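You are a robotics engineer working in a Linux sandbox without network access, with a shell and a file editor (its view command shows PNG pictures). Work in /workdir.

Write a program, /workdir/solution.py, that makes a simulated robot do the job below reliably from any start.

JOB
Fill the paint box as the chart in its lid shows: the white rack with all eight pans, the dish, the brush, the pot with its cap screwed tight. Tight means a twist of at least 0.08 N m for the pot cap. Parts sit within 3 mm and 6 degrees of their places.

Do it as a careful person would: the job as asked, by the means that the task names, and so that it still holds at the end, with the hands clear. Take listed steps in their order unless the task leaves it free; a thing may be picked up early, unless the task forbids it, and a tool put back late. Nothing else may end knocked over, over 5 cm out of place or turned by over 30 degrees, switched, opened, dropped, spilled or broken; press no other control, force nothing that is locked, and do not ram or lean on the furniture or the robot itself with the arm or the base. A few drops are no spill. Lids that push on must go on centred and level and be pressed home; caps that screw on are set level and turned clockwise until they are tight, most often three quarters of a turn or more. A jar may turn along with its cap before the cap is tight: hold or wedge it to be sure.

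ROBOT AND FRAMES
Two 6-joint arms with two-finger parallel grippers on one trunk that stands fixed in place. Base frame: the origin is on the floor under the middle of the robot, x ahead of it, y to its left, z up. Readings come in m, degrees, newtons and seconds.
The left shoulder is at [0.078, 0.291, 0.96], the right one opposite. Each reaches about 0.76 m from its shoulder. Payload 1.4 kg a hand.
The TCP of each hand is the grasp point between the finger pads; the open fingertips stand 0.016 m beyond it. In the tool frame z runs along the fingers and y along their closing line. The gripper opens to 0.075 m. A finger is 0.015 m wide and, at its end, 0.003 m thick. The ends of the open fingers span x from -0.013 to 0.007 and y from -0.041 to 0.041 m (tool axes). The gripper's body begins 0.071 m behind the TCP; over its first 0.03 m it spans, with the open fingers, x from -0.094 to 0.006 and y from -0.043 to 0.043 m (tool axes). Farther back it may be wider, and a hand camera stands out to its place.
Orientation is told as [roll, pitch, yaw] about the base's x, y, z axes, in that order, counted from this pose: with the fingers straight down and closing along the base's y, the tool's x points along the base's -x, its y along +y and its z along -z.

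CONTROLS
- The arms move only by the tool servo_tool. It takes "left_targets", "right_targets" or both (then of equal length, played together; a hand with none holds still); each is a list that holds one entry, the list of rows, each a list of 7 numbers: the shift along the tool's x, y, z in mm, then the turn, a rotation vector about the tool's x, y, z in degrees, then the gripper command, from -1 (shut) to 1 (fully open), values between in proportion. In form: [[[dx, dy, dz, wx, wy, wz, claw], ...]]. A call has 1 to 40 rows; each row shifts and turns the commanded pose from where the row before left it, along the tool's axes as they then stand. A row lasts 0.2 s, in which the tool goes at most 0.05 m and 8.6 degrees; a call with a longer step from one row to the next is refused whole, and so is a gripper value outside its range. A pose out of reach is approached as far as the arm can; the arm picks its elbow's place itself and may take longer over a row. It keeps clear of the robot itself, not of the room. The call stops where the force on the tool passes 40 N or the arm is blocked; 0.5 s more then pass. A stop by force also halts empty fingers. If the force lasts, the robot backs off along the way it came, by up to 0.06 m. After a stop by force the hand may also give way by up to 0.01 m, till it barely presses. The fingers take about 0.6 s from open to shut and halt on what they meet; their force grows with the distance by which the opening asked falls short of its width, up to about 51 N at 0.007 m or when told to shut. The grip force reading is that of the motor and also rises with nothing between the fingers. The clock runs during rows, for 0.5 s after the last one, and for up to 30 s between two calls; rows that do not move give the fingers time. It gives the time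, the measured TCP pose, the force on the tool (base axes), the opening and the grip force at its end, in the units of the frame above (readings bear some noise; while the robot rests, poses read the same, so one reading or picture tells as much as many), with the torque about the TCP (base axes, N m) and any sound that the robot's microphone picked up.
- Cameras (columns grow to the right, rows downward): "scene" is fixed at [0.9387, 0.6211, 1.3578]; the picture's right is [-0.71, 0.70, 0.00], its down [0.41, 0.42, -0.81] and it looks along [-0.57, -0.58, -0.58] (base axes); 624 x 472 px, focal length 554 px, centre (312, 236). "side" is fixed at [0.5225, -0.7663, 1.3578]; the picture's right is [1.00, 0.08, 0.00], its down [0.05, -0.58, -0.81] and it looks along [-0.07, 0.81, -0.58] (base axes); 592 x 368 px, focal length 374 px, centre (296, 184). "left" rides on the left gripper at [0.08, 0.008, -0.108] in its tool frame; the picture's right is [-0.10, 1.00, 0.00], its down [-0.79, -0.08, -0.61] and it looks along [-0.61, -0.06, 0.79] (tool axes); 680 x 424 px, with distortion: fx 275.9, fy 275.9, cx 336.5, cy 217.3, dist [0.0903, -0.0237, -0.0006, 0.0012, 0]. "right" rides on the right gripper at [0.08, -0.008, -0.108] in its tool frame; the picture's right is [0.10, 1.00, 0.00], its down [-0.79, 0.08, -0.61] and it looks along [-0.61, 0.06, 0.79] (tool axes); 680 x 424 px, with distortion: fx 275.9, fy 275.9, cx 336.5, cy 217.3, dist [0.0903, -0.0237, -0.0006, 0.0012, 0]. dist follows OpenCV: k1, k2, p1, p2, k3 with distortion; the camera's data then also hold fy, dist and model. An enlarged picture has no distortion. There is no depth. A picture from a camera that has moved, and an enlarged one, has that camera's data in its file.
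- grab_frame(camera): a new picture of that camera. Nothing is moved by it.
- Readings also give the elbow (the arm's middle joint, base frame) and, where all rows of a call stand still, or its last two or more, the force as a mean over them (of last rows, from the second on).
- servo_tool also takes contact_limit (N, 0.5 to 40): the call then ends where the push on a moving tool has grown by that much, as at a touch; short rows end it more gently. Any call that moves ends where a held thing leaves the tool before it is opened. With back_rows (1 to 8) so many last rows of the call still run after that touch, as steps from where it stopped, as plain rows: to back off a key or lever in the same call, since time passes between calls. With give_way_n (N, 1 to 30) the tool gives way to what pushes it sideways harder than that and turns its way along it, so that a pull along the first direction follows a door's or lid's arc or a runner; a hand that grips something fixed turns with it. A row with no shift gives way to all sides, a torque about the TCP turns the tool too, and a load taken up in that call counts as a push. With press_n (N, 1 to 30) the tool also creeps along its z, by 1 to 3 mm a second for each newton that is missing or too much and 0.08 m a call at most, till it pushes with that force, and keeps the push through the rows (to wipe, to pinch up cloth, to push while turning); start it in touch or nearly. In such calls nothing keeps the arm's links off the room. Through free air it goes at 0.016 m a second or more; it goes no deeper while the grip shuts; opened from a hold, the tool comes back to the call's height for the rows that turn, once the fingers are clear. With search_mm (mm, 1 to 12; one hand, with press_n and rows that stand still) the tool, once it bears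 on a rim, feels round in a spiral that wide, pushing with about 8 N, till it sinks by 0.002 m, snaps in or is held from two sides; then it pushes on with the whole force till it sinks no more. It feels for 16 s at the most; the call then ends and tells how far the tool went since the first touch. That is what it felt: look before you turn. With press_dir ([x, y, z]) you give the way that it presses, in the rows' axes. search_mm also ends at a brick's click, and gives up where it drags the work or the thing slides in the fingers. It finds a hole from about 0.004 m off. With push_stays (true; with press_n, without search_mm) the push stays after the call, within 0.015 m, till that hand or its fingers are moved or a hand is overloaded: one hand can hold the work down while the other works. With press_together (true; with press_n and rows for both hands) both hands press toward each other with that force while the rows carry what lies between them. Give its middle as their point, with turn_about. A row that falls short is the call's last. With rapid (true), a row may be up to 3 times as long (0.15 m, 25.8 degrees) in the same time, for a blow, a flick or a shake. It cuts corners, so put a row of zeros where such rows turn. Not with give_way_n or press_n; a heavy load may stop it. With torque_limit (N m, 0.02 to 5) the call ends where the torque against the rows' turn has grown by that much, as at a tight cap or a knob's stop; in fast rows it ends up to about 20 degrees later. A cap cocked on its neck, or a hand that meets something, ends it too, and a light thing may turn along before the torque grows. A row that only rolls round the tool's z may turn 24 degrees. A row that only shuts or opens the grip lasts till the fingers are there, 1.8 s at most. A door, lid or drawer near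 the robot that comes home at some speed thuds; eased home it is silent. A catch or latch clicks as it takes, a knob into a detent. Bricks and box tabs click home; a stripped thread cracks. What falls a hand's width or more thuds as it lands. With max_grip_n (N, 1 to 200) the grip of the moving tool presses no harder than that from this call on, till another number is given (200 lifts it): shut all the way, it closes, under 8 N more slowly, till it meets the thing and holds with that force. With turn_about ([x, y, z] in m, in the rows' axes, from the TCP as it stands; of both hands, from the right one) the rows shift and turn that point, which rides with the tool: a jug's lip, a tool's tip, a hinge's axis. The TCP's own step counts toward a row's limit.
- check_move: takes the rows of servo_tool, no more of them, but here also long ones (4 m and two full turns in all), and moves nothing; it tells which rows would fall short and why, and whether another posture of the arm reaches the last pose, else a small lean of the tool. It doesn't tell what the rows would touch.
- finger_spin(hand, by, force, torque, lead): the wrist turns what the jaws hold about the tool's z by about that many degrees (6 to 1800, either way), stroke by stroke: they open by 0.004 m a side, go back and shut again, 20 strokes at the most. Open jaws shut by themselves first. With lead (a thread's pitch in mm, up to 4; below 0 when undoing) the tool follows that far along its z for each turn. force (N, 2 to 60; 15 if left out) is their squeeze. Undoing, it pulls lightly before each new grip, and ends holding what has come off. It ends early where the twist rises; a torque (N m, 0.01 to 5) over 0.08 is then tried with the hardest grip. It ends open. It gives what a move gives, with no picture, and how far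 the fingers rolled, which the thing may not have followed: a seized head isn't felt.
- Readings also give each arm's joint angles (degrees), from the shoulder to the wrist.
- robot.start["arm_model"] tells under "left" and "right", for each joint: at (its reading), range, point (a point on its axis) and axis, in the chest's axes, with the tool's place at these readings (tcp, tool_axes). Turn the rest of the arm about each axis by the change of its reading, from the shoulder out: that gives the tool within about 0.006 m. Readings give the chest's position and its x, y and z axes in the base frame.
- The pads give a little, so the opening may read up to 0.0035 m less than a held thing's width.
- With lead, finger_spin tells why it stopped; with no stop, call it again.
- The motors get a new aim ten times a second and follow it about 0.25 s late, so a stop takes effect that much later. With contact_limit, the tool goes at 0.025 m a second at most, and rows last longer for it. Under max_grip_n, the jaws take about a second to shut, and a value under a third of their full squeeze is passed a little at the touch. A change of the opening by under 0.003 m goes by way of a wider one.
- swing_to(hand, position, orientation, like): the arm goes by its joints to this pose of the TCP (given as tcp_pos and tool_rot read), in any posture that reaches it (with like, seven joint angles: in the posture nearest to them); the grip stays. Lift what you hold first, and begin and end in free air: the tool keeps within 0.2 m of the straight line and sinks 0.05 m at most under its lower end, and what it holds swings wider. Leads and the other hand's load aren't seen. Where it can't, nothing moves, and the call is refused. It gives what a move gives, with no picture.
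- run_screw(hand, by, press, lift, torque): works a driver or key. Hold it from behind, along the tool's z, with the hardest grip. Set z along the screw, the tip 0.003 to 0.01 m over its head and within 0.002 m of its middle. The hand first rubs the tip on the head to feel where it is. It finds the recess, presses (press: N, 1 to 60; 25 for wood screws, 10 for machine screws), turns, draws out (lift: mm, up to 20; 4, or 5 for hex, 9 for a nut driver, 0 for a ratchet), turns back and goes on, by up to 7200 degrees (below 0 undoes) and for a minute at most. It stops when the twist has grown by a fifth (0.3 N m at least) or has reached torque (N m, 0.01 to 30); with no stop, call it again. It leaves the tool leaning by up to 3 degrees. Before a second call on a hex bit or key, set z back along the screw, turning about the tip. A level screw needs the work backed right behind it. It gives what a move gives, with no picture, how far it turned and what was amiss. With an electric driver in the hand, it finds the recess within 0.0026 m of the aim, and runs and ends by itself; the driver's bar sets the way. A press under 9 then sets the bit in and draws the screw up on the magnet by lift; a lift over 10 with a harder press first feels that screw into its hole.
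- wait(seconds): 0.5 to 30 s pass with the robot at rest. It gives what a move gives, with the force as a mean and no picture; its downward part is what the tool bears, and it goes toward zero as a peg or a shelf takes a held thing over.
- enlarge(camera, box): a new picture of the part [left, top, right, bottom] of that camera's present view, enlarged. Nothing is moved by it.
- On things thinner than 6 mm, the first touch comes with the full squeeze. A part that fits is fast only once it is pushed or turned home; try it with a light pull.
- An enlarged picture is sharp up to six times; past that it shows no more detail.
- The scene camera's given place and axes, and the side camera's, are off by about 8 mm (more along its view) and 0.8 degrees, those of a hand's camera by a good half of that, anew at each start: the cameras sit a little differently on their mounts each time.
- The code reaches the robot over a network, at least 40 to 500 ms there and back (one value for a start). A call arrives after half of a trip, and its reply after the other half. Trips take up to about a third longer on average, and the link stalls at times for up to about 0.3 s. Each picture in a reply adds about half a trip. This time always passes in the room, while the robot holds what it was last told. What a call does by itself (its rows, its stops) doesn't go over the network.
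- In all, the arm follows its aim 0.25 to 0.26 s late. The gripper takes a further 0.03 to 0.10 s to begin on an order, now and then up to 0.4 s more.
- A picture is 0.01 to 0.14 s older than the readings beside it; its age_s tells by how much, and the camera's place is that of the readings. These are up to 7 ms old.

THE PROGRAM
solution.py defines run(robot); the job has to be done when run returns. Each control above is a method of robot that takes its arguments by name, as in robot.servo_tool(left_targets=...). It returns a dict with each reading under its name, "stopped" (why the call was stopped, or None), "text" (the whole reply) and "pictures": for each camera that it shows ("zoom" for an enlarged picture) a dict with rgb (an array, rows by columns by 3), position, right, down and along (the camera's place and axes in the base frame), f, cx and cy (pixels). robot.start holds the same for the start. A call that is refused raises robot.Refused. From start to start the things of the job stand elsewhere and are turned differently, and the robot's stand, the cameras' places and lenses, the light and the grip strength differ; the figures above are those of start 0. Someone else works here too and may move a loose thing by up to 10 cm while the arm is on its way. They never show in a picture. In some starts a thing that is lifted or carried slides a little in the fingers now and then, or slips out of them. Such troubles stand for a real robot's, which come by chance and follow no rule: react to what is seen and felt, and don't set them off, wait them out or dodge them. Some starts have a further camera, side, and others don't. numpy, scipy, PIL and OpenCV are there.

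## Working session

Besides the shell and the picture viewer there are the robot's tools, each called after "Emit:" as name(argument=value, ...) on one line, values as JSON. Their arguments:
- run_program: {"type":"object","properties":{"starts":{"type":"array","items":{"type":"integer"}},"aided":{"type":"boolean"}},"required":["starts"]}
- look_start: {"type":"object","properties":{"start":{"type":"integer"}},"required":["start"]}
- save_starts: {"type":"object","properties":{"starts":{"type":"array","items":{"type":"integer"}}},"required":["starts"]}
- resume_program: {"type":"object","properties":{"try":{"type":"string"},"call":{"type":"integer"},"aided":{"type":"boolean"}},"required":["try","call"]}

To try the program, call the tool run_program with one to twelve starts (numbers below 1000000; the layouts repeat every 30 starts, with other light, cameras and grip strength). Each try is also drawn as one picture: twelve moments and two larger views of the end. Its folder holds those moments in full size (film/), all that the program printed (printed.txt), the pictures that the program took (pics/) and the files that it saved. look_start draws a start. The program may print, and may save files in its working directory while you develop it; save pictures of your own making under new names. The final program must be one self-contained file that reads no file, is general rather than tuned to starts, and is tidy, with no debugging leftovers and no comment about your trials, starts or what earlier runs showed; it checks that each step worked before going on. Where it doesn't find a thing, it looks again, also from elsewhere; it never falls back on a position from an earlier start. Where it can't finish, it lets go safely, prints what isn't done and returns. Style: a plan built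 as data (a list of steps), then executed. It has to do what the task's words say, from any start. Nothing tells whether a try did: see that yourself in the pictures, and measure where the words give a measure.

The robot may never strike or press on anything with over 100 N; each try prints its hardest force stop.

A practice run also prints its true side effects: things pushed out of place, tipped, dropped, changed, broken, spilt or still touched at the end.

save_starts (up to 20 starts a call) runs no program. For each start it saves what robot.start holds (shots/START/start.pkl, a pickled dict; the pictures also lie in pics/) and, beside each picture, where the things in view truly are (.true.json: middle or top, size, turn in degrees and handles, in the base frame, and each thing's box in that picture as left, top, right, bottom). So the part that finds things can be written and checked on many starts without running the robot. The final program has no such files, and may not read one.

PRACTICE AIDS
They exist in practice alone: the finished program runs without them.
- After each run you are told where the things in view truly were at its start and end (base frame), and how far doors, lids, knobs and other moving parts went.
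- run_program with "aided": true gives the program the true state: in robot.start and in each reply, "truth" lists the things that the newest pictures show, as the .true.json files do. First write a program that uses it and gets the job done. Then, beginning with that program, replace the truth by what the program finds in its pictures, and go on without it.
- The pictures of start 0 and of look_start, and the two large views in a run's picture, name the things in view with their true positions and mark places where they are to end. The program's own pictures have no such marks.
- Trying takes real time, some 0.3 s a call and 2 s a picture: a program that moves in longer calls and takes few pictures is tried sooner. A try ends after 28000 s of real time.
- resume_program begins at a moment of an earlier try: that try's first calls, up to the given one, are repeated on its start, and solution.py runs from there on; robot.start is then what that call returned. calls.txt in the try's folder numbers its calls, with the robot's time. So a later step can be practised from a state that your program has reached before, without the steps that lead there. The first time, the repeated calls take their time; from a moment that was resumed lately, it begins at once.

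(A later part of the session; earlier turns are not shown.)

View /workdir/runs/043_start335/film.png

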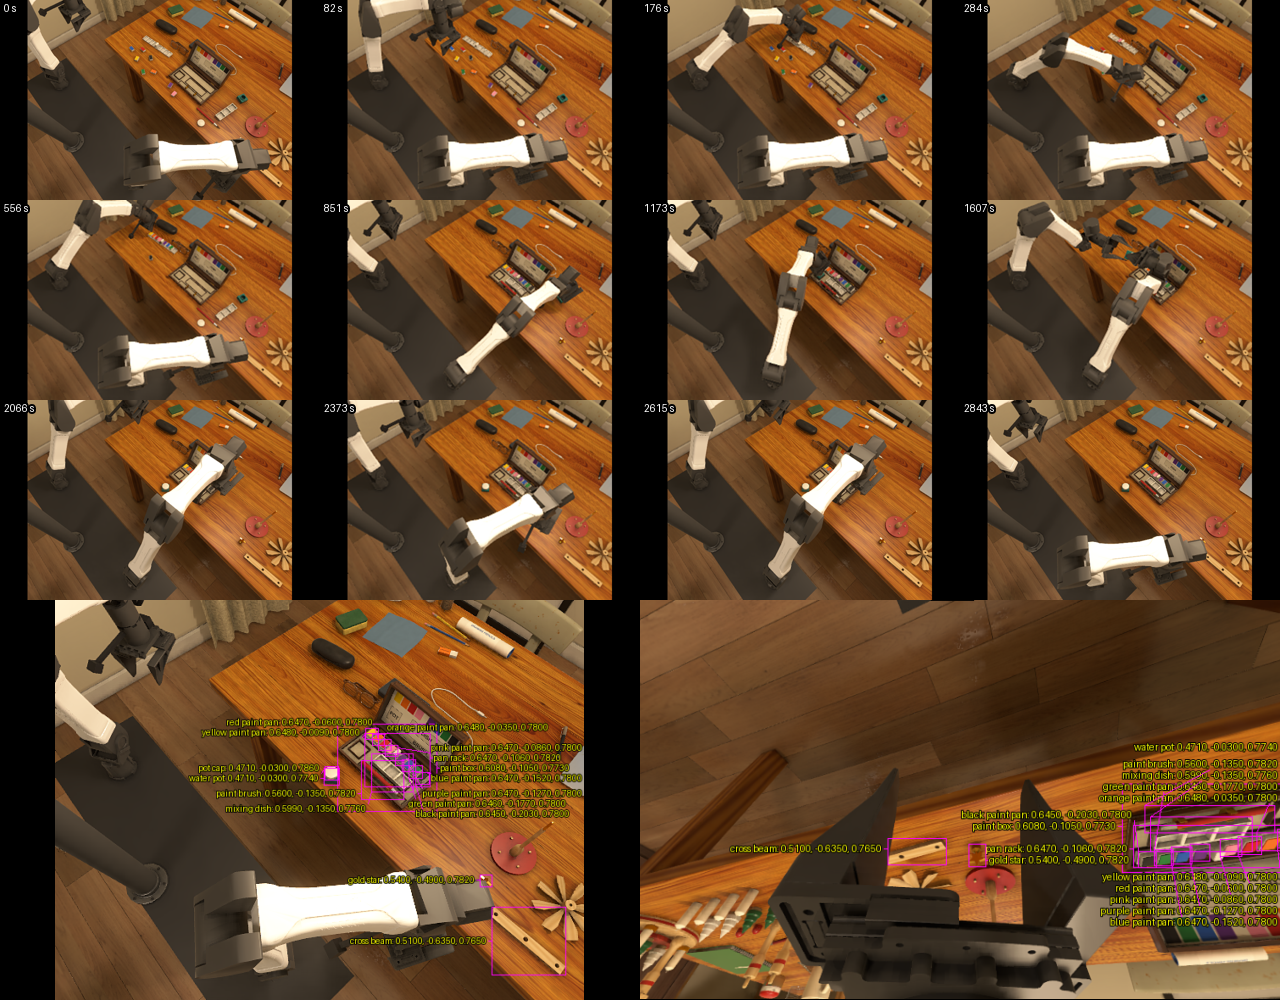

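```bash
cd /workdir && cat src/i_job.py | sed -n 1,330p
```

```text
# ---------------------------------------------------------------- the job

# A step: a part, what it goes into, its pose there, how high the rim stands over that, the push that seats
# it, and whether it is screwed on.
Step = namedtuple("Step", "part home seat rim push screwed", defaults=(False,))
# Where the left hand looks from: x, y, z, heading and lean. The right hand's places mirror these.
LOOKOUTS = [(0.36, 0.18, 1.0, 0, 0), (0.36, 0.18, 1.0, 0, 28), (0.40, 0.36, 1.0, -15, 20), (0.30, 0.33, 0.98, 0, 0),
            (0.56, 0.42, 1.0, -35, 35), (0.52, 0.26, 1.02, 0, 25)]
PARKED = (0.24, 0.42, 0.97, 25, 5)
PITCH, THREAD_DEPTH = 3 * MM, 7.2 * MM
# The cap is turned with this squeeze at first, so far at a time, and holds firm when the twist rises by this much.
TURNING_SQUEEZE, NOTCH, TIGHT = 15, 10 * DEG, 0.14
# Open fingers go round the cap this much higher, to keep off the pot's corners.
LIFT = 5 * MM
# With more torque about the fingertips than this, a raking hand bears on something farther back.
PROPPED = 0.2
ATTEMPTS = 6


def make_plan(chart):
    """The pans go in from the rack's knob outwards, which leaves the fingers most room."""
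    def pocket(name, height):
        return shift(*np.array([*POCKETS[name][:2], height]) * MM)

    wells = sorted(zip(chart, WELLS), key=lambda well: abs(well[1]))
    return [*(Step(paint, "rack", shift(0, y * MM, WELL_FLOOR), 5.6 * MM, 4) for paint, y in wells),
            Step("rack", "box", pocket("rack", 8.2), 5 * MM, 6),
            Step("dish", "box", pocket("dish", 7.8), 4 * MM, 5),
            Step("brush", "box", pocket("brush", 15.5), 10 * MM, 8),
            Step("pot", "box", pocket("pot", 7.8), 8 * MM, 5),
            Step("cap", "pot", shift(z=27 * MM), 0, 3, screwed=True)]


def stays(T, expected):
    change = offset(T, expected)
    return np.linalg.norm(change[:3]) < 0.012 and abs(change[5]) < 12 * DEG


class Job:
    def __init__(self, robot):
        self.world, self.grudges, self.failures = World(robot), Grudges(), Counter()
        self.parts, self.arms = self.world.parts, self.world.arms
        self.plan, self.searches, self.box_dragged = [], Counter(), np.zeros(6)

    # ---- going and looking

    def travel(self, arm, T):
        goal = arm.posture(T)
        if room(goal) < 0:
            raise Trouble(f"the {arm.hand} arm cannot reach there")
        arm.follow(route(self.world, arm, goal))

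    def station(self, arm, station):
        T = station_pose(arm, *station)
        if arm.posture(T) is None or np.abs(arm.posture(T) - arm.q).max() > 5 * DEG:
            self.travel(arm, T)

    def make_way_for(self, arm):
        self.station(self.world.other(arm), PARKED)

    def rise(self, arm, away=None):
        """Backs off from the work the given or the freest way, nearer to the shoulder if the arm is too short for it."""
        T, obstacles = arm.tool.pose, self.world.obstacles(self.world.held_by(arm))
        inward = (shoulder(arm.hand) - T[:3, 3]) * [1, 1, 0]
        goals = [shift(*way * HOVER + share * inward) @ T for way in ([UP, -T[:3, 2]] if away is None else [away])
                 for share in (0, 0.01, 0.02, 0.04, 0.08)]
        goals = [goal for goal in goals if room(arm.posture(goal)) > 0.3] or goals[-1:]
        if away is None and len(goals) > 1:
            goals.sort(key=lambda goal: -min(0.5, clearance(arm.body(arm.posture(goal), arm.width), obstacles)))
        arm.glide(goals[0], 1.5 * DEG)

    def review(self, view, parts=None, wary=True):
        """Follows up the loose parts in a wide view, and looks for those that are lost."""
        parts = parts or self.parts.values()
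        for part in parts:
            if part.found and part.parent is None:
                self.world.track(view, part)
        for part in parts:
            if not part.found and (self.parts["box"].found or part.name == "box"):
                self.world.detect(view, part, wary=wary)
        for step in self.plan:
            if self.parts[step.part] in parts and not self.parts[step.part].found and self.parts[step.home].known:
                self.look_on_seat(view, step)
        if self.parts["box"].found:
            self.world.note_chart(view)
            self.world.table.note(view, self.world.items() + self.world.hands())

    def survey(self, enough, least=0):
        """Looks from one lookout after another until enough is known; on a second round, weaker finds count too."""
        for count, (wary, lookout, arm) in enumerate(itertools.product((True, False), LOOKOUTS, self.arms.values())):
            if count >= least and enough():
                return
            with contextlib.suppress(Trouble):
                self.station(arm, lookout)
                self.review(view := self.world.view(arm.hand), wary=wary)
                if self.parts["box"].found:
                    self.world.table.carve(view, self.world.items() + self.world.hands())
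        for name in self.world.cameras:
            if name not in SIDE and not enough():
                self.review(self.world.view(name), wary=False)

    def look_on_seat(self, view, step):
        """Looks for a lost part on its seat, where it may have stayed or fallen; a find has to hold when enlarged."""
        part, home, seat = self.parts[step.part], self.parts[step.home], shift(z=-0.5 * THREAD_DEPTH * step.screwed) @ step.seat

        def fits(view):
            return self.world.trial(view, part, home.pose @ seat, spread(1.5, 2, 2, 2))[0] > part.look.sure

        if fits(view) and fits(near := self.world.view(view.name, apply(home.pose @ seat, 2 * part.skin))):
            part.reset(seat, UNSEATED, home)
            part.found, part.seat = self.world.observe(near, part).quality > GOOD_FIT, None if step.screwed else seat
            if not step.screwed:
                self.check_seats(near, [part])

    def close_views(self, part):
        """Views of the place where a part was last, from one side after another."""
        point = part.pose[:3, 3]
        for side in (0, 40 * DEG, -40 * DEG):
            options = []
            for arm, lean in itertools.product(self.arms.values(), (0, 12, 24, 36)):
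                x, y, _ = point - shoulder(arm.hand)
                T = pose(tool_axes(np.arctan2(y, x) + side, lean * DEG), point) @ shift(z=-0.09 - 0.6 * part.shape.radius)
                if option := stance(self.world, arm, T, FULL_WIDTH, self.world.obstacles()):
                    options.append((option.cost, arm, T))
            if options:
                _, arm, T = min(options, key=lambda option: option[0])
                with contextlib.suppress(Trouble):
                    self.make_way_for(arm)
                    arm.opening = FULL_WIDTH
                    self.travel(arm, T)
                    yield self.world.view(arm.hand)

    def look_about(self, part):
        """Looks closely for a lost part near its last place; however it lies, two views have to agree."""
        guesses = []
        for view in self.close_views(part):
            self.review(view)
            if guesses and not part.found:
                self.world.bear_out(view, part, guesses)
            if part.found:
                return
            guesses += self.world.rummage(view, part)

    def find(self, *parts):
        """Searches for those of some parts that are lost, or lie in something that is, and sees which way up they are."""
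        for part in parts:
            if part.home is not None and part.found:
                self.find(part.home)
            while not part.found and self.searches[part] < 2:
                self.searches[part] += 1
                if part.ever_found:
                    self.look_about(part)
                self.survey(lambda: part.found)
            if not part.found:
                raise Trouble(f"the {part.name} is not to be seen")
            if part.upset and part.look.plain and part.parent is None and abs(part.pose[2, 2]) > 0.7:
                any(self.world.tell_side(view, part) for view in self.close_views(part))
            self.searches[part], part.upset = 0, False
            self.world.table.explain(part)

    def get_bearings(self):
        for arm in self.arms.values():
            self.station(arm, LOOKOUTS[0])
            self.world.calibrate(arm)
        self.survey(lambda: self.world.chart() and all(part.found for part in self.parts.values() if part.handling), 2 * len(LOOKOUTS))

    def sight(self, move, home, seat):
        """Measures the held part and what it goes into in one picture."""
        part = move.part
        view = self.world.view(move.arm.hand, np.vstack([part.corners(0.01), apply(home.pose @ seat @ inverse(part.pose), part.corners(0.022))]))
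        if self.at_neck(part):
            home = home.home or home
        fits = [self.world.observe(view, home, MOVED), self.world.observe(view, part, SLID)]
        if min(fit.quality for fit in fits) < GOOD_FIT:
            raise Trouble(f"the {part.name} or the {home.name} is not where it should be")

    def at_neck(self, part):
        """Whether a cap is so close over its pot that the thread may have caught, and the pot may hang on it."""
        return any((np.abs(part.against(self.parts[step.home], step.seat)[0][:3]) < np.array([5, 5, 18]) * MM).all()
                   for step in self.plan if step.screwed and step.part == part.name)

    def holding(self, move, T):
        """The tool's pose that brings the held part to a pose, however it sits in the fingers, if the hand has room there."""
        part, arm = move.part, move.arm
        q = arm.posture(T @ inverse(part.local))
        if q is not None:
            body = arm.body(q, arm.width)
            if clearance(body[body[:, 3] > 3 * MM], self.world.obstacles(part, *self.world.riders(part))) < -0.5:
                raise Trouble(f"the {part.name} sits askew in the fingers")
        return T @ inverse(part.local)

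    # ---- taking and letting go

    def approach(self, move):
        """Brings the open hand over a part, and tells whether the part still lies there."""
        part, arm, expected = move.part, move.arm, move.part.pose
        self.make_way_for(arm)
        arm.opening = (move.grip.width + 2 * move.grip.gap) * MM
        self.travel(arm, shift(*move.pick.away * HOVER) @ part.pose @ move.pick.turn @ move.hold)
        self.review(self.world.view(arm.hand))
        return part.known and stays(part.pose, expected)

    def close_in(self, move, lift=0.0):
        """Brings the open fingers round a part. If clutter hides it from there, the last sight of it has to do."""
        for height in (0.4 * HOVER, lift):
            move.arm.glide(shift(*move.pick.away * height) @ move.part.pose @ move.pick.turn @ move.hold)
        self.seen_between_fingers(move)

    def seen_between_fingers(self, move):
        part = move.part
        view = self.world.view(move.arm.hand, part.corners(0.012 if part.home is None else 0.03))
        if part.home is not None:
            self.world.observe(view, part.home)
        return self.world.observe(view, part, MOVED if part.home is None else UNSEATED).quality > GOOD_FIT

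    def clasp(self, move, turn, squeeze):
        move.arm.settle(move.part.pose @ turn @ move.hold, PAD, (1, 1, 0.8, 2, 2, 2.5))
        move.arm.grip(0, max_grip_n=squeeze)
        self.check_hold(move)

    @staticmethod
    def holds(move):
        return -4.5 < move.arm.width / MM - move.grip.width < 2.5

    def check_hold(self, move):
        if not self.holds(move):
            raise Trouble(f"the {move.part.name} is not held")

    def take(self, move):
        self.close_in(move)
        self.clasp(move, move.pick.turn, move.part.handling.squeeze)

    def lift(self, move):
        part, arm = move.part, move.arm
        part.local, part.seat = part.local @ move.pick.turn, None
        part.attach(arm.tool)
        part.loosen(np.diag([0.5 * MM, 3 * MM, 0.4 * MM, 3 * DEG, 1 * DEG, 4 * DEG]) ** 2)
        part.expect(arm.tool, inverse(move.hold), (50, 0.5, 50, 1, 50, 1))
        if part.name != "box":
            arm.load = part.handling.weight
            self.rise(arm, move.pick.away)
            self.check_hold(move)

    def release(self, move, share):
        """Opens the fingers by a share of the grip's gap, and farther if they come to rest on something."""
        arm = move.arm
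        arm.load = 0.0
        arm.grip((move.grip.width + 2 * max(1.5, share * move.grip.gap)) * MM)
        if arm.width > arm.opening + 0.7 * MM:
            arm.grip(arm.width + 6 * MM)

    def set_down(self, move):
        """Brings the held part to its spot on the table; the box is dragged there."""
        part, arm = move.part, move.arm

        def goal(height):
            return self.holding(move, shift(z=height) @ move.spot @ move.place.turn)

        if part.name == "box":
            before = part.pose
            arm.drag(goal(0))
            self.box_dragged += offset(part.pose, before)
        else:
            self.travel(arm, shift(*move.place.away * 0.8 * HOVER) @ goal(0))
            self.check_hold(move)
            self.world.observe(self.world.view(arm.hand, part.corners(0.01)), part, SLID)
            arm.glide(goal(6 * MM))
            arm.glide(goal(-2 * MM), 0.5 * DEG)
            arm.press(2, part.local[:3, 3])
            if abs(part.pose[2, 3] - move.spot[2, 3]) > 6 * MM:
                raise Trouble(f"the {part.name} does not come to rest on the table")
        self.release(move, 0.6)
        part.rest()
        self.rise(arm, move.place.away)
        self.review(self.world.view(arm.hand))

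    def rake(self, move):
        """Presses the shut fingertips on a part's far edge and draws it to its spot, unless the hand is held up by something."""
        part, arm = move.part, move.arm
        self.close_in(move, 7 * MM)
        start, way = part.pose @ move.pick.turn @ move.hold, offset(move.spot, part.pose)[:3]
        arm.settle(shift(z=6 * MM) @ start, PAD, (1.5, 1.5, 2, 3, 3, 3))
        for shares in ([0], [0.17, 0.33, 0.5], [0.67, 0.83, 1]):
            goals = [shift(*way * share) @ start for share in shares]
            reply = arm.follow([arm.posture(goal) + arm.strain(-3 * UP, PAD) for goal in goals], 0.7 * DEG)
            if arm.error(goals[-1], PAD)[2] < -5 * MM or np.hypot(*reply[f"{arm.hand}_torque"][:2]) > PROPPED:
                raise Trouble(f"the fingers do not get down to the {part.name}")
        arm.glide(shift(z=HOVER) @ goals[-1])
        part.reset(shift(*way) @ part.pose, MOVED)
        self.review(self.world.view(arm.hand))
        if np.linalg.norm(offset(part.pose, move.spot)[:3]) > 0.7 * np.linalg.norm(way):
            raise Trouble(f"the {part.name} has not come along")

    def hand_over(self, move, taking):
        """Holds a part up for the other hand, which takes it by its top and stands it on the table."""
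        part, arm = move.part, taking.arm
        self.travel(move.arm, move.spot @ move.hold)
        self.check_hold(move)
        arm.opening = (taking.grip.width + 2 * taking.grip.gap) * MM
        self.travel(arm, shift(*taking.pick.away * HOVER) @ part.pose @ taking.pick.turn @ taking.hold)
        self.seen_between_fingers(taking)
        try:
            self.take(taking)
        except Trouble:
            self.release(taking, 1)
            self.rise(arm, taking.pick.away)
            raise
        self.release(move, 1)
        with self.making(taking):
            self.lift(taking)
        self.recover(taking)

    # ---- seating

    def carry(self, step, move):
        """Brings the held part over its seat, wherever that is by now, and gives the move as it then stands."""
        part, arm, home = move.part, move.arm, self.parts[step.home]
        for _ in range(3):
            expected = home.pose
            self.travel(arm, shift(*move.place.away * HOVER) @ home.pose @ step.seat @ move.place.turn @ inverse(part.local))
            self.check_hold(move)
            self.review(self.world.view(arm.hand), [home.home or home])
            if home.known and stays(home.pose, expected):
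                return move
            self.find(home)
            self.make_way_for(arm)
            places = places_of(self.world, part, step, self.grudges, [(arm, move.grasp)])
            if not places:
                break
            move = move._replace(place=places[arm, move.grasp])
```

```bash
cd /workdir && cat src/i_job.py | sed -n 330,640p
```

```text
            move = move._replace(place=places[arm, move.grasp])
        raise Trouble(f"the {home.name} has moved away")

    def insert(self, step, move):
        """Lands the held part on its seat, again and again until it is seen to be in; at last, well below the rim will do."""
        part, arm, home, seat = move.part, move.arm, self.parts[step.home], step.seat @ move.place.turn
        x, y = part.shape.high[:2] / MM
        tolerance = np.array([0.7, 0.7, 2, *np.minimum(np.array([1.2 / y, 1 / x, 0.7 / max(x, y)]) / DEG, 2)])
        on_rim = shift(z=step.rim) @ seat, (99, 99, 0.6, 99, 99, 99)

        def goal(height, away=UP):
            return self.holding(move, shift(*away * height) @ home.pose @ seat)

        for attempt in range(8):
            off, hop = part.against(home, seat)[0], step.rim + 4 * MM
            if self.at_neck(part):
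                hop = max(hop, off[2] + 2 * MM)
            elif off[2] > step.rim + 3 * MM or np.abs(off[3:]).max() > 10 * DEG:
                if attempt:
                    self.rise(arm, move.place.away)
                    self.sight(move, home, seat)
                    arm.glide(goal(HOVER, move.place.away))
                self.sight(move, home, seat)
                arm.settle(goal(0.9 * HOVER, move.place.away), part.local[:3, 3], tolerance * [2, 2, 4, 2, 2, 2])
            arm.glide(goal(hop))
            self.sight(move, home, seat)
            arm.settle(goal(hop), part.local[:3, 3], tolerance)
            arm.glide(goal(-MM), 0.5 * DEG)
            arm.press(step.push + arm.load, part.local[:3, 3])
            part.loosen(spread(0.3, 0.3, 1.5, 1.5))
            home.loosen(spread(0.7, 0, 0, 0.4))
            arm.tool.loosen(spread(0.4, 0.4, 0.2, 0.2))
            self.sight(move, home, seat)
            if step.screwed and part.surprise(home, *on_rim) < 3:
                part.expect(home, *on_rim)
            if part.surprise(home, seat, (0.5, 0.5, 0.5 + 0.02 * attempt * step.rim / MM, *2 * tolerance[3:])) < 3:
                return part.reset(seat, spread(0.3, 0.3, 0.5, 0.6), home)
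            if part.small and not step.screwed and part.surprise(home, *on_rim) < 2.5:
                part.expect(home, *on_rim)
        raise Trouble(f"the {part.name} does not go in")

    def leave(self, move, seat):
        """Lets go of a seated part, widely if there is room for that."""
        part, arm = move.part, move.arm
        body = arm.body(arm.q, (move.grip.width + 2 * move.grip.gap) * MM)
        obstacles = self.world.obstacles(part, *self.world.riders(part))
        roomy = all(clearance(body + [*move.place.away * HOVER * share, 0], obstacles) > 0.7 for share in (0, 0.3, 1))
        self.release(move, 1 if roomy else 0)
        self.back_off(move, seat)

    def back_off(self, move, seat):
        move.part.reset(seat, spread(0.3, 0.3, 0.5, 0.6), move.part.home)
        move.part.seat = seat
        self.rise(move.arm, move.place.away)
        self.check_seats(self.world.view(move.arm.hand), [move.part])

    def seems_seated(self, view, part, seat):
        """Whether a view shows a part on a seat; a part that is hidden gets the benefit of the doubt."""
        self.world.observe(view, part.home, MOVED if part.home.parent is None else None)
        part.reset(seat, spread(0.5, 0.5, 0.7, 0.7), part.home)
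        fit = self.world.observe(view, part, UNSEATED)
        part.found = fit.shown < 0.5 or fit.quality > (GOOD_FIT if fit.colours > 0.4 else 0.7)
        return part.found and part.surprise(part.home, seat, (0.8, 0.8, 0.8, 2, 2, 2)) < 3

    def check_seats(self, view, parts):
        """Takes back the seat of each part that a view shows to be off it, also when enlarged."""
        for part in parts:
            if not (self.seems_seated(view, part, part.seat)
                    or self.seems_seated(self.world.view(view.name, part.corners(0.03)), part, part.seat)):
                part.seat = None

    # ---- screwing

    def arc(self, move, start, angles):
        """The postures in which the hand has followed the cap's thread clockwise from a pose."""
        middle = move.part.pose[:3, 3]
        postures = [move.arm.posture(shift(*middle - UP * PITCH * a / (2 * np.pi)) @ pose(Rz(-a)) @ shift(*-middle) @ start) for a in angles]
        if min(map(room, postures)) < -0.5:
            raise Trouble(f"the {move.arm.hand} arm cannot turn the {move.part.name}")
        return postures

    def stroke(self, move, usual):
        """Turns the hand clockwise round the cap as far as it can. Gives the twists felt, and whether the cap held firm."""
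        arm, start, twists, firm = move.arm, move.arm.tool.pose, [], False
        postures = self.arc(move, start, np.arange(0, move.place.sweep + DEG, NOTCH / 2))
        lean_in = arm.strain(-2 * UP * self.holds(move), apply(inverse(start), move.part.pose[:3, 3]))
        aims = [q + arm.trail(q) * np.tanh((q - last) / (0.3 * DEG)) + lean_in for last, q in zip(postures, postures[1:])]
        while 2 * len(twists) < len(aims) and not firm:
            twists.append(arm.send(aims[2 * len(twists):][:2])[f"{arm.hand}_torque"][2])
            firm = usual is not None and twists[-1] - usual[len(twists) - 1] > TIGHT
        arm.send([arm.q + TWITCH, arm.q])
        return twists, firm

    def wind(self, step, move, usual):
        """Makes one stroke, lets go, turns back and looks how far the cap has come."""
        part, (twists, firm) = move.part, self.stroke(move, usual)
        turned = min(len(twists) * NOTCH, move.place.sweep)
        depth = self.depth(step) + self.holds(move) * PITCH * (turned - firm * NOTCH) / (2 * np.pi)
        self.release(move, 0.8)
        part.reset(shift(z=-min(depth, THREAD_DEPTH)) @ step.seat @ move.place.turn, spread(0.3, 1, 0.7, 0.1), self.parts[step.home])
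        back = np.linspace(turned, 0, int(turned / (15 * DEG)) + 2)
        move.arm.follow(self.arc(move, shift(*move.place.away * LIFT) @ part.pose @ move.hold, back))
        if not self.seen_between_fingers(move):
            raise Trouble(f"the {part.name} is not between the fingers")
        return twists, firm

    def screw(self, step, move):
        """Turns the cap stroke by stroke, until it is down and has held firm twice in a row.

        A first stroke with open fingers shows what twist the joints take by themselves. If the cap is
        down and still turns freely, the pads are slipping on it and have to squeeze harder.
        """
        felt, firm_strokes, squeeze = [self.wind(step, move, None)[0]], 0, TURNING_SQUEEZE
        for _ in range(round(1200 * DEG / move.place.sweep) + 4):
            down = self.depth(step) > 0.8 * THREAD_DEPTH
            self.clasp(move, np.eye(4), squeeze)
            twists, firm = self.wind(step, move, np.median(felt[:5], axis=0))
            firm_strokes = firm_strokes + 1 if firm else 0
            if firm_strokes > 1 and self.depth(step) > 0.7 * THREAD_DEPTH:
                return self.back_off(move, shift(z=-THREAD_DEPTH) @ step.seat @ move.place.turn)
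            if not firm and down:
                squeeze = min(squeeze + 3, 2 * TURNING_SQUEEZE)
            elif not firm:
                felt.append(twists)
        raise Trouble(f"the {move.part.name} does not get tight")

    def depth(self, step):
        """How far a cap has gone down its thread."""
        return step.seat[2, 3] - self.parts[step.part].local[2, 3]

    def on_thread(self, step):
        part, home = self.parts[step.part], self.parts[step.home]
        return (step.screwed and part.home is home and np.linalg.norm(part.local[:2, 3]) < 2 * MM
                and self.depth(step) > -MM and part.local[2, 2] > np.cos(5 * DEG))

    def screw_on(self, step):
        """Takes a cap that is on its thread with the grasp that turns it best, and screws it tight."""
        part = self.parts[step.part]
        part.local = shift(z=-self.depth(step)) @ step.seat
        places = places_of(self.world, part, step, self.grudges)
        move = best_move(part, places, places)
        if move is None:
            raise Trouble(f"no grasp can turn the {part.name}")
        with self.making(move), self.grudges.blaming("place", move):
            if self.approach(move):
                self.close_in(move, LIFT)
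                self.screw(step, move)

    # ---- the steps

    def put(self, step):
        """Carries out a step, with whatever moves have to come first."""
        part, home = self.parts[step.part], self.parts[step.home]
        for _ in range(9):
            self.find(part, home)
            if self.done(step):
                return
            if self.on_thread(step):
                self.screw_on(step)
            else:
                self.make(choose_move(self.world, part, step, self.grudges), step)
        raise Trouble(f"the {part.name} does not get nearer to its place")

    def make(self, move, step=None):
        """Takes a part and brings it to a spot on the table, or to the seat of a step."""
        with self.making(move):
            with self.grudges.blaming("pick", move):
                if not self.approach(move) or move.spot is None and not self.parts[step.home].known:
                    return
                if move.grip is RAKE:
                    return self.rake(move)
                self.take(move)
                self.lift(move)
                if move.taking:
                    return self.hand_over(move, move.taking)
            if move.spot is not None:
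                return self.set_down(move)
            move = self.carry(step, move)
            with self.grudges.blaming("place", move):
                self.insert(step, move)
                if not step.screwed:
                    return self.leave(move, step.seat @ move.place.turn)
                self.wind(step, move, None)
                self.rise(move.arm, move.place.away)

    @contextlib.contextmanager
    def making(self, move):
        try:
            yield
        except Exception:
            self.recover(move)
            raise

    def put_aside(self, move):
        """Sets a held part down on a free spot of the table; a pinched one on the face that is turned away from the hand."""
        part, arm = move.part, move.arm
        face = part.lying(face_for(UP if move.grip.headings else -move.hold[:3, 2]))
        self.make_way_for(arm)
        self.rise(arm)
        for T in (T @ face for T in itertools.islice(free_spots(self.world, part, part.pose[:3, 3]), 250)):
            places = stances(self.world, part, T, part.handling.turns, 0.6, [(arm, move.grasp)])
            if places:
                return self.set_down(move._replace(place=places[arm, move.grasp], spot=T))

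    def lower(self, move):
        """Brings a held part straight down onto whatever is under it."""
        part, arm = move.part, move.arm
        obstacles = self.world.obstacles(part, *self.world.riders(part))
        points = np.vstack([np.pad(apply(part.pose, part.skin), ((0, 0), (0, 1)), constant_values=MM), arm.body(arm.q, arm.width)])
        drop = next(drop for drop in itertools.count(0, 2 * MM) if clearance(points - [0, 0, drop + 2 * MM, 0], obstacles) < 0.5)
        arm.glide(shift(z=-drop) @ arm.tool.pose)

    def recover(self, move):
        """Leaves the hand empty and clear of the work after a move has failed. Its part has to be found anew."""
        part, arm = move.part, move.arm
        for put_down in [self.lower] if self.at_neck(part) else [self.put_aside, self.lower]:
            with contextlib.suppress(Trouble):
                if part.held and self.holds(move) and part.name != "box":
                    put_down(move)
        with contextlib.suppress(Trouble):
            if arm.opening == 0:
                self.release(move, 1)
        if part.held:
            part.rest()
        part.found, part.seat, part.upset = False, None, True
        with contextlib.suppress(Trouble):
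            if arm.tool.pose[2, 3] < TABLE + 0.07:
                self.rise(arm)
            self.review(self.world.view(arm.hand))

    def done(self, step):
        part = self.parts[step.part]
        return part.seat is not None and part.found

    def next_step(self):
        """The first step that is still open; among the pans, one that has failed lets the others go first."""
        waiting = [step for step in self.plan if not self.done(step) and self.failures[step.part] < ATTEMPTS]
        alike = [step for step in waiting if step.home == waiting[0].home == "rack"] or waiting[:1]
        return min(alike, key=lambda step: self.failures[step.part] // 2, default=None)

    def work_through(self):
        """Goes through the plan. A failure may have unseated what the part goes into; a second one calls for a fresh look at the table."""
        while step := self.next_step():
            attempt(self.put, step)
            if not self.done(step):
                self.failures[step.part] += 1
                if self.failures[step.part] == 2:
                    self.survey(lambda: True, 6)
                if self.parts[step.home].seat is not None:
                    self.inspect()

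    def put_box_back(self):
        """Drags the box back if it has been dragged far."""
        box = self.parts["box"]
        for _ in range(3):
            if slide_length(self.box_dragged) > 0.03:
                self.find(box)
                spots = [nudge(box.pose, -share * self.box_dragged * [1, 1, 0, 0, 0, 1]) for share in (0.85, 0.7)]
                if move := move_to_spot(self.world, box, picks_of(self.world, box, self.grudges), spots, None):
                    attempt(self.make, move)

    def inspect(self):
        """Looks at everything that has been seated once more, from both sides."""
        for arm in self.arms.values():
            with contextlib.suppress(Trouble):
                self.make_way_for(arm)
                arm.opening = FULL_WIDTH
                middle = self.parts["box"].pose[:3, 3]
                self.station(arm, (middle[0] - 0.06, SIDE[arm.hand] * middle[1] + 0.06, 0.93, -10, 25))
                view = self.world.view(arm.hand)
                self.review(view, [self.parts["box"]])
                self.check_seats(view, [self.parts[step.part] for step in self.plan if self.done(step) and self.parts[step.part].known])

    def withdraw(self):
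        for arm in self.arms.values():
            attempt(self.station, arm, PARKED)

    def carry_out(self):
        self.get_bearings()
        if not self.world.chart():
            raise Trouble("the chart in the lid is not to be seen")
        self.plan = make_plan(self.world.chart())
        for _ in range(3):
            self.work_through()
            attempt(self.put_box_back)
            self.inspect()
            if all(map(self.done, self.plan)):
                return
            self.failures.clear()
            self.searches.clear()


def attempt(action, *arguments):
    try:
        action(*arguments)
    except Exception as trouble:
        print(f"Trouble: {trouble}.")


def run(robot):
    job = Job(robot)
    attempt(job.carry_out)
    job.withdraw()
    missing = [step.part for step in job.plan or make_plan(PAINTS) if not job.done(step)]
    print("Not done: " + ", ".join(missing) if missing else "The box is filled and the cap is tight.")
```

```bash
cd /workdir && cat src/g_world.py
```

```text
# ---------------------------------------------------------------- keeping track of the parts

SHAPES = {"box": box_shape(), "rack": rack_shape(), "dish": dish_shape(), "stand": stand_shape(), "brush": brush_shape(),
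          "pot": pot_shape(), **{paint: Shape(pan_solids(paint), 1.2) for paint in PAINTS}, "cap": cap_shape()}
LID = lid_shape()
OPEN_FINGERS = Shape([solid for side in (-1, 1) for solid in placed(shift(y=side * FULL_WIDTH / 2), finger_solids(side)[:3])], 1.5)
UNKNOWN = spread(300, 0.3, 0.2, 60)
# How far a part may have gone unseen: on the table, off its seat, and between the pads.
MOVED, UNSEATED, SLID = spread(7, 0.1, 0.1, 8), spread(3, 3, 6, 6), np.diag(np.array([4, 1, 4, 2.5, 11, 2.5]) * UNITS) ** 2
TUMBLED = spread(5, 8, 12, 8)
GOOD_FIT = 0.33
Guess = namedtuple("Guess", "score pose doubt")


class Part(Frame):
    def __init__(self, kalman, name):
        super().__init__(kalman, np.eye(4), UNKNOWN)
        self.name, self.shape, self.look, self.handling = name, SHAPES[name], LOOKS[name], HANDLING.get(name)
        self.found, self.ever_found, self.upset = False, False, False
        self.skin, self.small = self.shape.skin(0.008), self.shape.radius < 0.035
        self.grasps, self.seat = grasps(self.handling) if self.handling else [], None
        if self.small or name in ("dish", "brush"):
            self.grasps += rakes(self.shape, sum(turn[2, 2] == 1 for turn in self.handling.turns))
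        if self.small or name == "dish":
            self.grasps += tumbles(self.shape)

    @property
    def home(self):
        return self.parent if isinstance(self.parent, Part) else None

    @property
    def held(self):
        return self.parent is not None and self.home is None

    @property
    def known(self):
        return self.found and (self.home is None or self.home.known)

    def rides_on(self, frame):
        return self.parent is frame or self.home is not None and self.home.rides_on(frame)

    def correct(self, twist):
        if self.name == "cap":
            axis = self.local[:3, 2]
            twist = np.r_[twist[:3], twist[3:] - axis * (axis @ twist[3:])]
        super().correct(twist)

    def score(self, fit):
        """How well a fit speaks for this part; the box is known from less of it."""
        return fit.quality * fit.colours * min(1, fit.shown + (0.4 if self.name == "box" else 0.2))

    def lying(self, R):
        """The pose with given axes in which it touches the ground, with its middle over the origin."""
        corners = np.array(list(itertools.product(*zip(self.shape.low * [1, 1, 0], self.shape.high))))
        return pose(R, (*-R[:2] @ self.shape.middle, -(corners @ R[2]).min()))

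    def rest(self):
        """Takes the part to lie on the table below where it is, on the face that is turned down most."""
        self.reset(on_table(*apply(self.pose, self.shape.middle)[:2], 0) @ self.lying(levelled(self.pose[:3, :3])), spread(2, 0.3, 0.2, 3))

    def corners(self, margin=0.0):
        low, high = self.shape.low - margin, self.shape.high + margin
        return apply(self.pose, np.array(list(itertools.product(*zip(low, high)))))

    def items(self, T=None):
        """Its shapes, where it is or in another pose."""
        return [(shape, self.pose if T is None else T) for shape in [self.shape] + [LID] * (self.name == "box")]

    def outline(self, T):
        """Points with margins that take up its room on the table in a pose."""
        points = np.vstack([apply(T, self.skin)] + [apply(T, shape.points[::3]) for shape, _ in self.items()[1:]])
        points[:, 2] = np.maximum(points[:, 2], TABLE + 0.012)
        return np.pad(points, ((0, 0), (0, 1)), constant_values=0.01)


class TableMap:
    """Where the table is, where something lies on it that is no known part, and how high that is, layer by layer.

    One view that shows something on a cell makes it suspect; it takes two to make it taken.
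    """

    UNSEEN, SUSPECT, TAKEN = 0.15, 0.42, 0.5
    LAYERS, LAYER = 6, 0.008

    def __init__(self):
        self.covered = np.full(TABLE_CELLS.shape[:2], self.UNSEEN)
        self.filled = np.full((self.LAYERS, *self.covered.shape), self.UNSEEN, np.float32)
        self.heights = np.zeros_like(self.covered)
        self.known, self.near_known = np.zeros((2, *self.covered.shape), np.uint8)
        self.resting_places = np.zeros((0, 2), np.int32)

    @staticmethod
    def read(view, items):
        """For each cell: how red it looks, whether it is something other than wood, and whether the items leave it in sight."""
        rgb, free = cv2.GaussianBlur(view.rgb, (0, 0), 0.8), cv2.erode(view.beside(items), np.ones((11, 11)))
        return view.from_above(rgb[..., 0]), np.float32(view.from_above(~wooden(rgb) * free) > 0.6), np.float32(view.from_above(free) > 0.9)

    def note(self, view, items):
        _, strange, free = self.read(view, items)
        self.covered += 0.35 * ((cv2.blur(strange, (9, 9)) > 0.06) - self.covered) * free

    def carve(self, view, items):
        """Takes in a view from high up for the heights. Thin dark lines, like the rims of glasses, count with what they enclose."""
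        red, strange, free = self.read(view, items)
        lines = free * (red < 0.76 * closed(red, 9)) * (cv2.blur(strange, (7, 7)) < 0.2)
        sight, foot = np.dstack([np.maximum(strange, closed(lines, 25)), free]), (view.eye - TABLE_CELLS[0, 0])[1::-1] / CELL
        for k, layer in enumerate(self.filled):
            scale = 1 - k * self.LAYER / (view.eye[2] - TABLE)
            shown, seen = np.moveaxis(cv2.warpAffine(sight, np.c_[scale * np.eye(2), (1 - scale) * foot], free.shape[::-1]), -1, 0)
            layer += 0.25 * (shown - layer) * seen
        heights = self.LAYER * np.logical_and.accumulate(self.filled > self.SUSPECT).sum(0)
        self.heights = cv2.blur(cv2.dilate(heights, np.ones((5, 5))), (5, 5))

    def explain(self, part):
        """Takes in that a part accounts for whatever has been seen about its place."""
        around = cv2.convexHull(np.c_[self.cells(part.corners(0.016))][:, ::-1].astype(np.int32))
        around = cv2.fillConvexPoly(np.zeros_like(self.known), around, 1) > 0
        self.covered[around], self.filled[:, around], self.heights[around] = self.UNSEEN, self.UNSEEN, 0

    def bears(self, part):
        """Takes in that a part lies on the table."""
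        footprint = np.c_[self.cells(part.corners())][:, ::-1].astype(np.int32)
        self.resting_places = cv2.convexHull(np.vstack([self.resting_places, footprint]))[:, 0]
        self.known = cv2.fillConvexPoly(self.known, self.resting_places, 1)
        self.near_known = cv2.dilate(self.known, np.ones((41, 41)))
        self.explain(part)

    @staticmethod
    def cells(points):
        cells = ((points[:, :2] - TABLE_CELLS[0, 0, :2]) / CELL).round().astype(int)
        return tuple(np.clip(cells, 0, np.array(TABLE_CELLS.shape[:2]) - 1).T)

    def grazed_by(self, points):
        """Whether low points pass over clutter, or over ground that is not well known."""
        cells = self.cells(points[points[:, 2] < TABLE + 0.052])
        return (self.covered[cells] > self.SUSPECT).any() or (self.heights[cells] > self.LAYER).any() or not self.near_known[cells].all()

    def depth_of(self, points):
        """How deep points with their margins reach into the clutter, taken all together."""
        heights = self.heights[self.cells(points)]
        return np.linalg.norm(np.clip(TABLE + heights - points[:, 2] + points[:, 3], 0, heights))

    def is_bare(self, points, sure):
        """Whether there is free table under the low ones of some points; surely, or as good as surely."""
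        cells = self.cells(points[points[:, 2] < TABLE + 0.03])
        taken = (self.covered[cells] > self.TAKEN) | (self.heights[cells] > self.LAYER)
        return (self.known if sure else self.near_known)[cells].all() and not taken.any()


class World:
    """The arms, the cameras and the parts, and the ways to look at them."""

    def __init__(self, robot):
        self.robot, self.kalman, self.table = robot, Filter(), TableMap()
        self.arms = {hand: Arm(robot, self.kalman, hand) for hand in SIDE}
        self.cameras = {name: self.arms[name].camera if name in SIDE else Frame(self.kalman, camera_pose(picture), spread(7, 7, 0.7, 0.7))
                        for name, picture in robot.start["pictures"].items()}
        self.exposures = {name: [] for name in self.cameras}
        self.parts = {name: Part(self.kalman, name) for name in SHAPES}
        self.swatches, self.ignored = np.zeros((len(WELLS), len(PAINTS))), []

    def riders(self, part):
        return [other for other in self.parts.values() if other.rides_on(part)]

    def other(self, arm):
        return next(other for other in self.arms.values() if other is not arm)

    def held_by(self, arm):
        return next((part for part in self.parts.values() if part.parent is arm.tool), None)

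    def items(self, *without):
        return [item for part in self.parts.values() if part.known and part not in without for item in part.items()]

    def obstacles(self, *without):
        """The shapes to keep clear of; a lost part is taken to be where it was last."""
        return [item for part in self.parts.values() if part.ever_found and part not in (*without, *self.ignored) for item in part.items()]

    @contextlib.contextmanager
    def ignoring(self, parts):
        before, self.ignored = self.ignored, self.ignored + [each for part in parts for each in (part, *self.riders(part))]
        try:
            yield
        finally:
            self.ignored = before

    def hands(self):
        return [item for arm in self.arms.values() for item in hand_items(arm.tool.pose, arm.width)]

    def view(self, name, points=None):
        """A new picture, enlarged on the points if there are any."""
        full = self.robot.start["pictures"][name]
        size, box = np.array(full["rgb"].shape[1::-1]), None
        if points is not None:
            local = apply(inverse(self.cameras[name].pose), points)
            pixels = full["f"] * local[:, :2] / np.maximum(local[:, 2:], 0.01) + [full["cx"], full["cy"]]
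            low, high = np.clip(pixels.min(0) - 12, 0, size), np.clip(pixels.max(0) + 12, 0, size)
            half = size / 2 * max(((high - low) / size).max(), 0.3 if name in SIDE else 0.17)
            if half[0] < 0.4 * size[0]:
                middle = np.clip((low + high) / 2, half, size - half)
                box = [int(round(v)) for v in (*(middle - half), *(middle + half))]
        reply = self.robot.enlarge(camera=name, box=box) if box else self.robot.grab_frame(camera=name)
        picture = reply["pictures"]["zoom" if box else name]
        if name in SIDE:
            self.arms[name].read(camera_pose(picture) @ inverse(self.arms[name].mount))
        return View(picture, name, self.cameras[name], self.exposures[name])

    def relation(self, view, frame):
        """How a frame's pose before the camera depends on the filter's errors, and its doubt."""
        view.T = view.camera.pose
        H = frame.slope(frame.pose[:3, 3]) - view.camera.slope(frame.pose[:3, 3])
        return H, H @ self.kalman.cov @ H.T + spread(0.2, 0.2, 0.15, 0.15)

    def accept(self, fit, H):
        if fit.quality > GOOD_FIT:
            self.kalman.update(H, fit.information, fit.pull, fit.floor)
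        return fit.quality > GOOD_FIT

    def calibrate(self, arm):
        """Finds how the camera sits on the hand from the open fingers."""
        corners = np.array(list(itertools.product((-0.03, 0.015), (-0.052, 0.052), (-0.012, 0.028))))
        view = self.view(arm.hand, apply(arm.tool.pose, corners))
        H, doubt = self.relation(view, arm.tool)
        return self.accept(measure(view, OPEN_FINGERS, arm.tool.pose, doubt, [(PALM, arm.tool.pose)]), H)

    def figure(self, part, T):
        """The shape that a part in a pose is fitted by, and the other things in the picture. Its pans help to fit the rack."""
        riders = self.riders(part)
        pans = [rider for rider in riders if part.name == "rack" and rider.seat is not None]
        carried = [(rider.shape, T @ inverse(part.pose) @ rider.pose) for rider in riders if rider.found and rider not in pans]
        return (rack_shape(tuple((pan.name, pan.seat[1, 3]) for pan in pans)) if pans else part.shape,
                self.items(part, *riders) + part.items(T)[1:] + carried + self.hands())

    def observe(self, view, part, slack=None):
        """Measures a part where it is expected, or within the slack if it fits clearly better there, the more so if tilted."""
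        H, doubt = self.relation(view, part)
        shape, others = self.figure(part, part.pose)
        fit = measure(view, shape, part.pose, doubt, others)
        if slack is not None and fit.shown > 0.2 and fit.quality < 0.85:
            doubt = doubt + H[:, part.slot] @ slack @ H[:, part.slot].T
            wide = measure(view, shape, part.pose, doubt, others)
            if wide.shown > 0.2 and deviations(jump := offset(wide.pose, part.pose), doubt) < 5 and (
                    wide.quality > max(fit.quality + 0.06 + 0.5 * np.hypot(*jump[3:5]), part.look.sure - 0.1)):
                part.loosen(slack)
                fit = wide
        if fit.pose is not None and part.held and part.small:
            ray = np.r_[fit.pose[:3, 3] - view.eye, 0, 0, 0]
            fit = fit._replace(floor=fit.floor + 0.1 ** 2 * np.outer(ray, ray))
        self.accept(fit, H)
        return fit

    def trial(self, view, part, T, slack):
        """Fits a part where it might be. Gives the score, the fit and the pose tried."""
        view.T, H = view.camera.pose, view.camera.slope(T[:3, 3])
        deviation = np.sqrt(np.diag(H @ self.kalman.cov @ H.T))
        shape, others = self.figure(part, T)
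        fit = measure(view, shape, T, slack + spread(0, 0.5 + deviation[2] / MM, 0.3 + deviation[3:5].max() / DEG, 0), others)
        return part.score(fit), fit, T

    def detect(self, view, part, least=0.0, wary=False):
        """Looks for a part, with what is in it, anywhere on the table in a view; a doubtful find is enlarged.

        Other things can resemble a part, so a wary look asks more of a find that is away from its last place.
        """
        def nearby(T):
            return part.ever_found and np.linalg.norm(T[:3, 3] - part.pose[:3, 3]) < 0.15

        view.T, riders = view.camera.pose, self.riders(part)
        slack = spread(0.1 * part.shape.radius / MM + 4, 0, 0, 6)
        places = spot(view, {each.look.colour for each in [part, *riders]}, part.look.patch, part.look.yaws * DEG,
                      self.items(part, *riders) + self.hands())
        places = [T @ variant for T in places for variant in (spins(2) if riders else part.look.variants)
                  if view.looks_down_on(T[:3, 3]) and (not part.found or nearby(T))]
        if not places:
            return
        score, fit, T = max((self.trial(view, part, T, slack) for T in places), key=lambda entry: entry[0])
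        least = max(least, part.look.certain if wary and not nearby(T) else part.look.sure)
        if part.shape.radius < 0.13 and part.handling and not part.found and 0.6 * part.look.sure < score <= least:
            view = self.view(view.name, apply(T, 1.5 * part.skin))
            score, fit, T = self.trial(view, part, T, slack)
        if score > least and (part.name == "box" or self.has_room(part, fit.pose)):
            part.reset(T, UNKNOWN)
            part.found, part.ever_found, part.seat = self.accept(fit, self.relation(view, part)[0]), True, None

    def rummage(self, view, part):
        """Guesses how a part lies near where it was last, on whichever face and on whatever."""
        view.T, last = view.camera.pose, apply(part.pose, part.shape.middle)
        shape, others = self.figure(part, part.pose)
        points, guesses = [last], []
        for colour in {part.look.colour, "white" if part.name in PAINTS else part.look.colour}:
            alike = [item for item in others if item[0] is LID or colour == "white" and item[0] is not SHAPES["box"]]
            for T in spot(view, [colour], part.look.patch, part.look.yaws * DEG, alike + self.hands()):
                point = T[:3, 3] + part.look.patch[2] * MM * UP
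                if np.linalg.norm(point - last) < 0.13 and np.linalg.norm(np.array(points) - point, axis=1).min() > 0.007:
                    points.append(point)
        ways = [way for point in points for way in ways_of_lying(view, shape, point, part.look.faces, others)]
        for _, T in sorted(ways, key=lambda way: -way[0])[:14]:
            score, fit, _ = self.trial(view, part, T, TUMBLED)
            if score > 0.6 * part.look.sure:
                ray = np.r_[fit.pose[:3, 3] - view.eye, 0, 0, 0]
                guesses.append(Guess(score + 0.1 * (fit.pose[2, 2] > 0.8), fit.pose, TUMBLED / 4 + 0.04 ** 2 * np.outer(ray, ray)))
        return sorted(guesses, key=lambda guess: -guess.score)[:6]

    def bear_out(self, view, part, guesses):
        """Takes the best guess from other views that fits this one as well, enlarged."""
        view = self.view(view.name, np.vstack([apply(guess.pose, 1.5 * part.skin) for guess in guesses]))
        trials = [(guess, *self.trial(view, part, guess.pose, guess.doubt)[:2]) for guess in guesses]
        trials = [(guess.score + score, guess, fit) for guess, score, fit in trials if score > part.look.sure and self.has_room(part, fit.pose)]
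        if trials:
            _, guess, fit = max(trials, key=lambda entry: entry[0])
            part.reset(guess.pose, guess.doubt)
            part.found, part.seat = self.accept(fit, self.relation(view, part)[0]), None

    def tell_side(self, view, part):
        """Tells from a view, enlarged, whether a hollow part is upright or on its head; false if the view does not show it."""
        view, slack = self.view(view.name, part.corners(0.012)), MOVED + spread(0, 2, 1, 0)
        turned = part.pose @ shift(*part.shape.middle) @ pose(Ry(np.pi)) @ shift(*-part.shape.middle)
        for T, plain in zip(sorted((part.pose, turned), key=lambda T: -T[2, 2] * part.look.plain), (True, False)):
            fit = self.trial(view, part, T, slack)[1]
            if fit.quality > part.look.sure and fit.shown > 0.8 and looks_plain(view, part.shape, fit.pose) == plain:
                part.reset(T, slack)
                return self.accept(fit, self.relation(view, part)[0])
        return False

    def has_room(self, part, T):
        """Whether a part in a pose keeps out of the table and the other parts, give or take a few millimetres."""
        points = np.pad(apply(T, part.skin), ((0, 0), (0, 1)), constant_values=MM)
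        sunk = [np.percentile(shape.distance(apply(inverse(place), points[:, :3])), 3) for shape, place in self.items(part, *self.riders(part))]
        return min(sunk, default=0) > -2 * MM and points[:, 2].min() > TABLE - 10 * MM

    def track(self, view, part):
        """Follows up a part that lies on the table. A long one can seem to fit where it no longer is."""
        part.loosen(spread(0.5, 0, 0, 0.5))
        view.T = view.camera.pose
        if not view.looks_down_on(part.pose[:3, 3]):
            return
        fit = self.observe(view, part, MOVED)
        if fit.quality > part.look.sure and part.handling:
            self.table.bears(part)
        if fit.quality < GOOD_FIT and fit.shown > (0.7 if part.small else 0.45):
            part.found = False
        elif not part.small and part.handling and fit.shown > 0.3 and fit.quality < 0.55:
            self.detect(view, part, part.score(fit) + 0.08)

    def note_chart(self, view):
        """Adds how much each swatch in the lid looks like each paint, against the paper under it."""
        view.T, box = view.camera.pose, self.parts["box"]
        pixels = view.project(apply(box.pose, np.array([SWATCHES, CHART_PAPER])))
        shown = view.trace([(LID, box.pose), *self.hands()], pixels.reshape(-1, 2))[1].reshape(2, -1) == 0
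        swatch, paper = view.sample(pixels, 1)
        paints = (np.array([COLOURS[paint] for paint in PAINTS]) - 1.7 * SHEEN) / COLOURS["white"]
        distance = np.linalg.norm((swatch / np.maximum(paper, 1))[:, None] - 1.1 * paints, axis=2)
        self.swatches += np.exp(-0.5 * (distance / 0.18) ** 2) * (shown & view.inside(pixels)).all(0)[:, None]

    def chart(self):
        """The paints in the order of the wells, or None while the chart has not been seen well."""
        wells, paints = linear_sum_assignment(self.swatches, maximize=True)
        return [PAINTS[k] for k in paints] if self.swatches[wells, paints].min() > 0.3 else None
```

```bash
cd /workdir && sed -n 1,6p runs/043_start335/calls.txt | cut -c1-300; echo; awk '{print}' runs/043_start335/calls.txt | grep -n -i "stop" | cut -c1-220 | head; echo; sed -n '470,900p' runs/043_start335/calls.txt | awk 'NR%6==0' | cut -c1-140 | head -80; ls runs/043_start335/pics | head -8; cat tools/mm.py | head -40; cat tools/wrapper.py
```

```text
1 4.6 s servo_tool
2 4.7 s enlarge
3 9.8 s servo_tool
4 9.9 s enlarge
5 10.1 s grab_frame
6 12.5 s enlarge


475 885.2 s enlarge
481 902.4 s servo_tool
487 914.5 s swing_to
493 928.0 s grab_frame
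499 947.1 s servo_tool
505 955.9 s servo_tool
511 968.7 s servo_tool
517 977.0 s servo_tool
523 982.6 s servo_tool
529 994.2 s servo_tool
535 1004.0 s servo_tool
541 1009.3 s servo_tool
547 1020.8 s servo_tool
553 1027.5 s servo_tool
559 1033.5 s servo_tool
565 1046.3 s servo_tool
571 1053.5 s servo_tool
577 1065.0 s servo_tool
583 1073.4 s servo_tool
589 1080.5 s servo_tool
595 1092.1 s servo_tool
601 1099.4 s servo_tool
607 1105.4 s servo_tool
613 1117.5 s servo_tool
619 1124.6 s servo_tool
625 1136.2 s servo_tool
631 1143.5 s servo_tool
637 1149.5 s servo_tool
643 1161.7 s servo_tool
649 1169.2 s servo_tool
655 1175.6 s servo_tool
661 1188.7 s servo_tool
667 1197.7 s servo_tool
673 1203.6 s servo_tool
679 1216.0 s servo_tool
685 1224.1 s servo_tool
691 1232.0 s servo_tool
697 1242.1 s servo_tool
703 1254.0 s servo_tool
709 1267.9 s servo_tool
715 1289.7 s grab_frame
721 1297.3 s servo_tool
727 1303.4 s servo_tool
733 1316.4 s servo_tool
739 1328.2 s servo_tool
745 1346.3 s servo_tool
751 1351.8 s servo_tool
757 1357.6 s servo_tool
763 1370.8 s enlarge
769 1379.8 s servo_tool
775 1389.5 s enlarge
781 1397.8 s servo_tool
787 1406.0 s servo_tool
793 1420.5 s enlarge
799 1437.0 s enlarge
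805 1447.2 s servo_tool
811 1457.5 s servo_tool
817 1467.7 s servo_tool
823 1482.0 s servo_tool
829 1494.8 s servo_tool
835 1508.6 s enlarge
841 1526.9 s servo_tool
847 1535.8 s grab_frame
853 1550.7 s servo_tool
859 1562.3 s servo_tool
865 1570.6 s servo_tool
871 1595.0 s servo_tool
877 1602.5 s servo_tool
883 1612.2 s servo_tool
889 1638.6 s servo_tool
895 1648.4 s servo_tool
000_left.json
000_left.png
000_right.json
000_right.png
000_scene.json
000_scene.png
000_side.json
000_side.png
import sys,cv2,numpy as np,glob
run,a,b=sys.argv[1],int(sys.argv[2]),int(sys.argv[3]);W=int(sys.argv[4]) if len(sys.argv)>4 else 560
fs=[f for f in sorted(glob.glob(f'/workdir/runs/{run}/dbg/*.jpg')) if a<=int(f[-8:-4])<=b]
ims=[cv2.putText(cv2.resize(cv2.imread(f),(W,W*424//680)),f[-8:-4],(5,20),0,.7,(255,255,255),2) for f in fs];ims+=[ims[0]*0]*(-len(ims)%3)
cv2.imwrite('/tmp/a.png',np.vstack([np.hstack(ims[k:k+3]) for k in range(0,len(ims),3)]))
import sys; sys.path.insert(0,'/workdir/dev')
from tr import *
def body(robot,G):
    sol.ATTEMPTS=3;G.limit=1800
    sol.run(robot)
def run(robot): main(robot,body)
```

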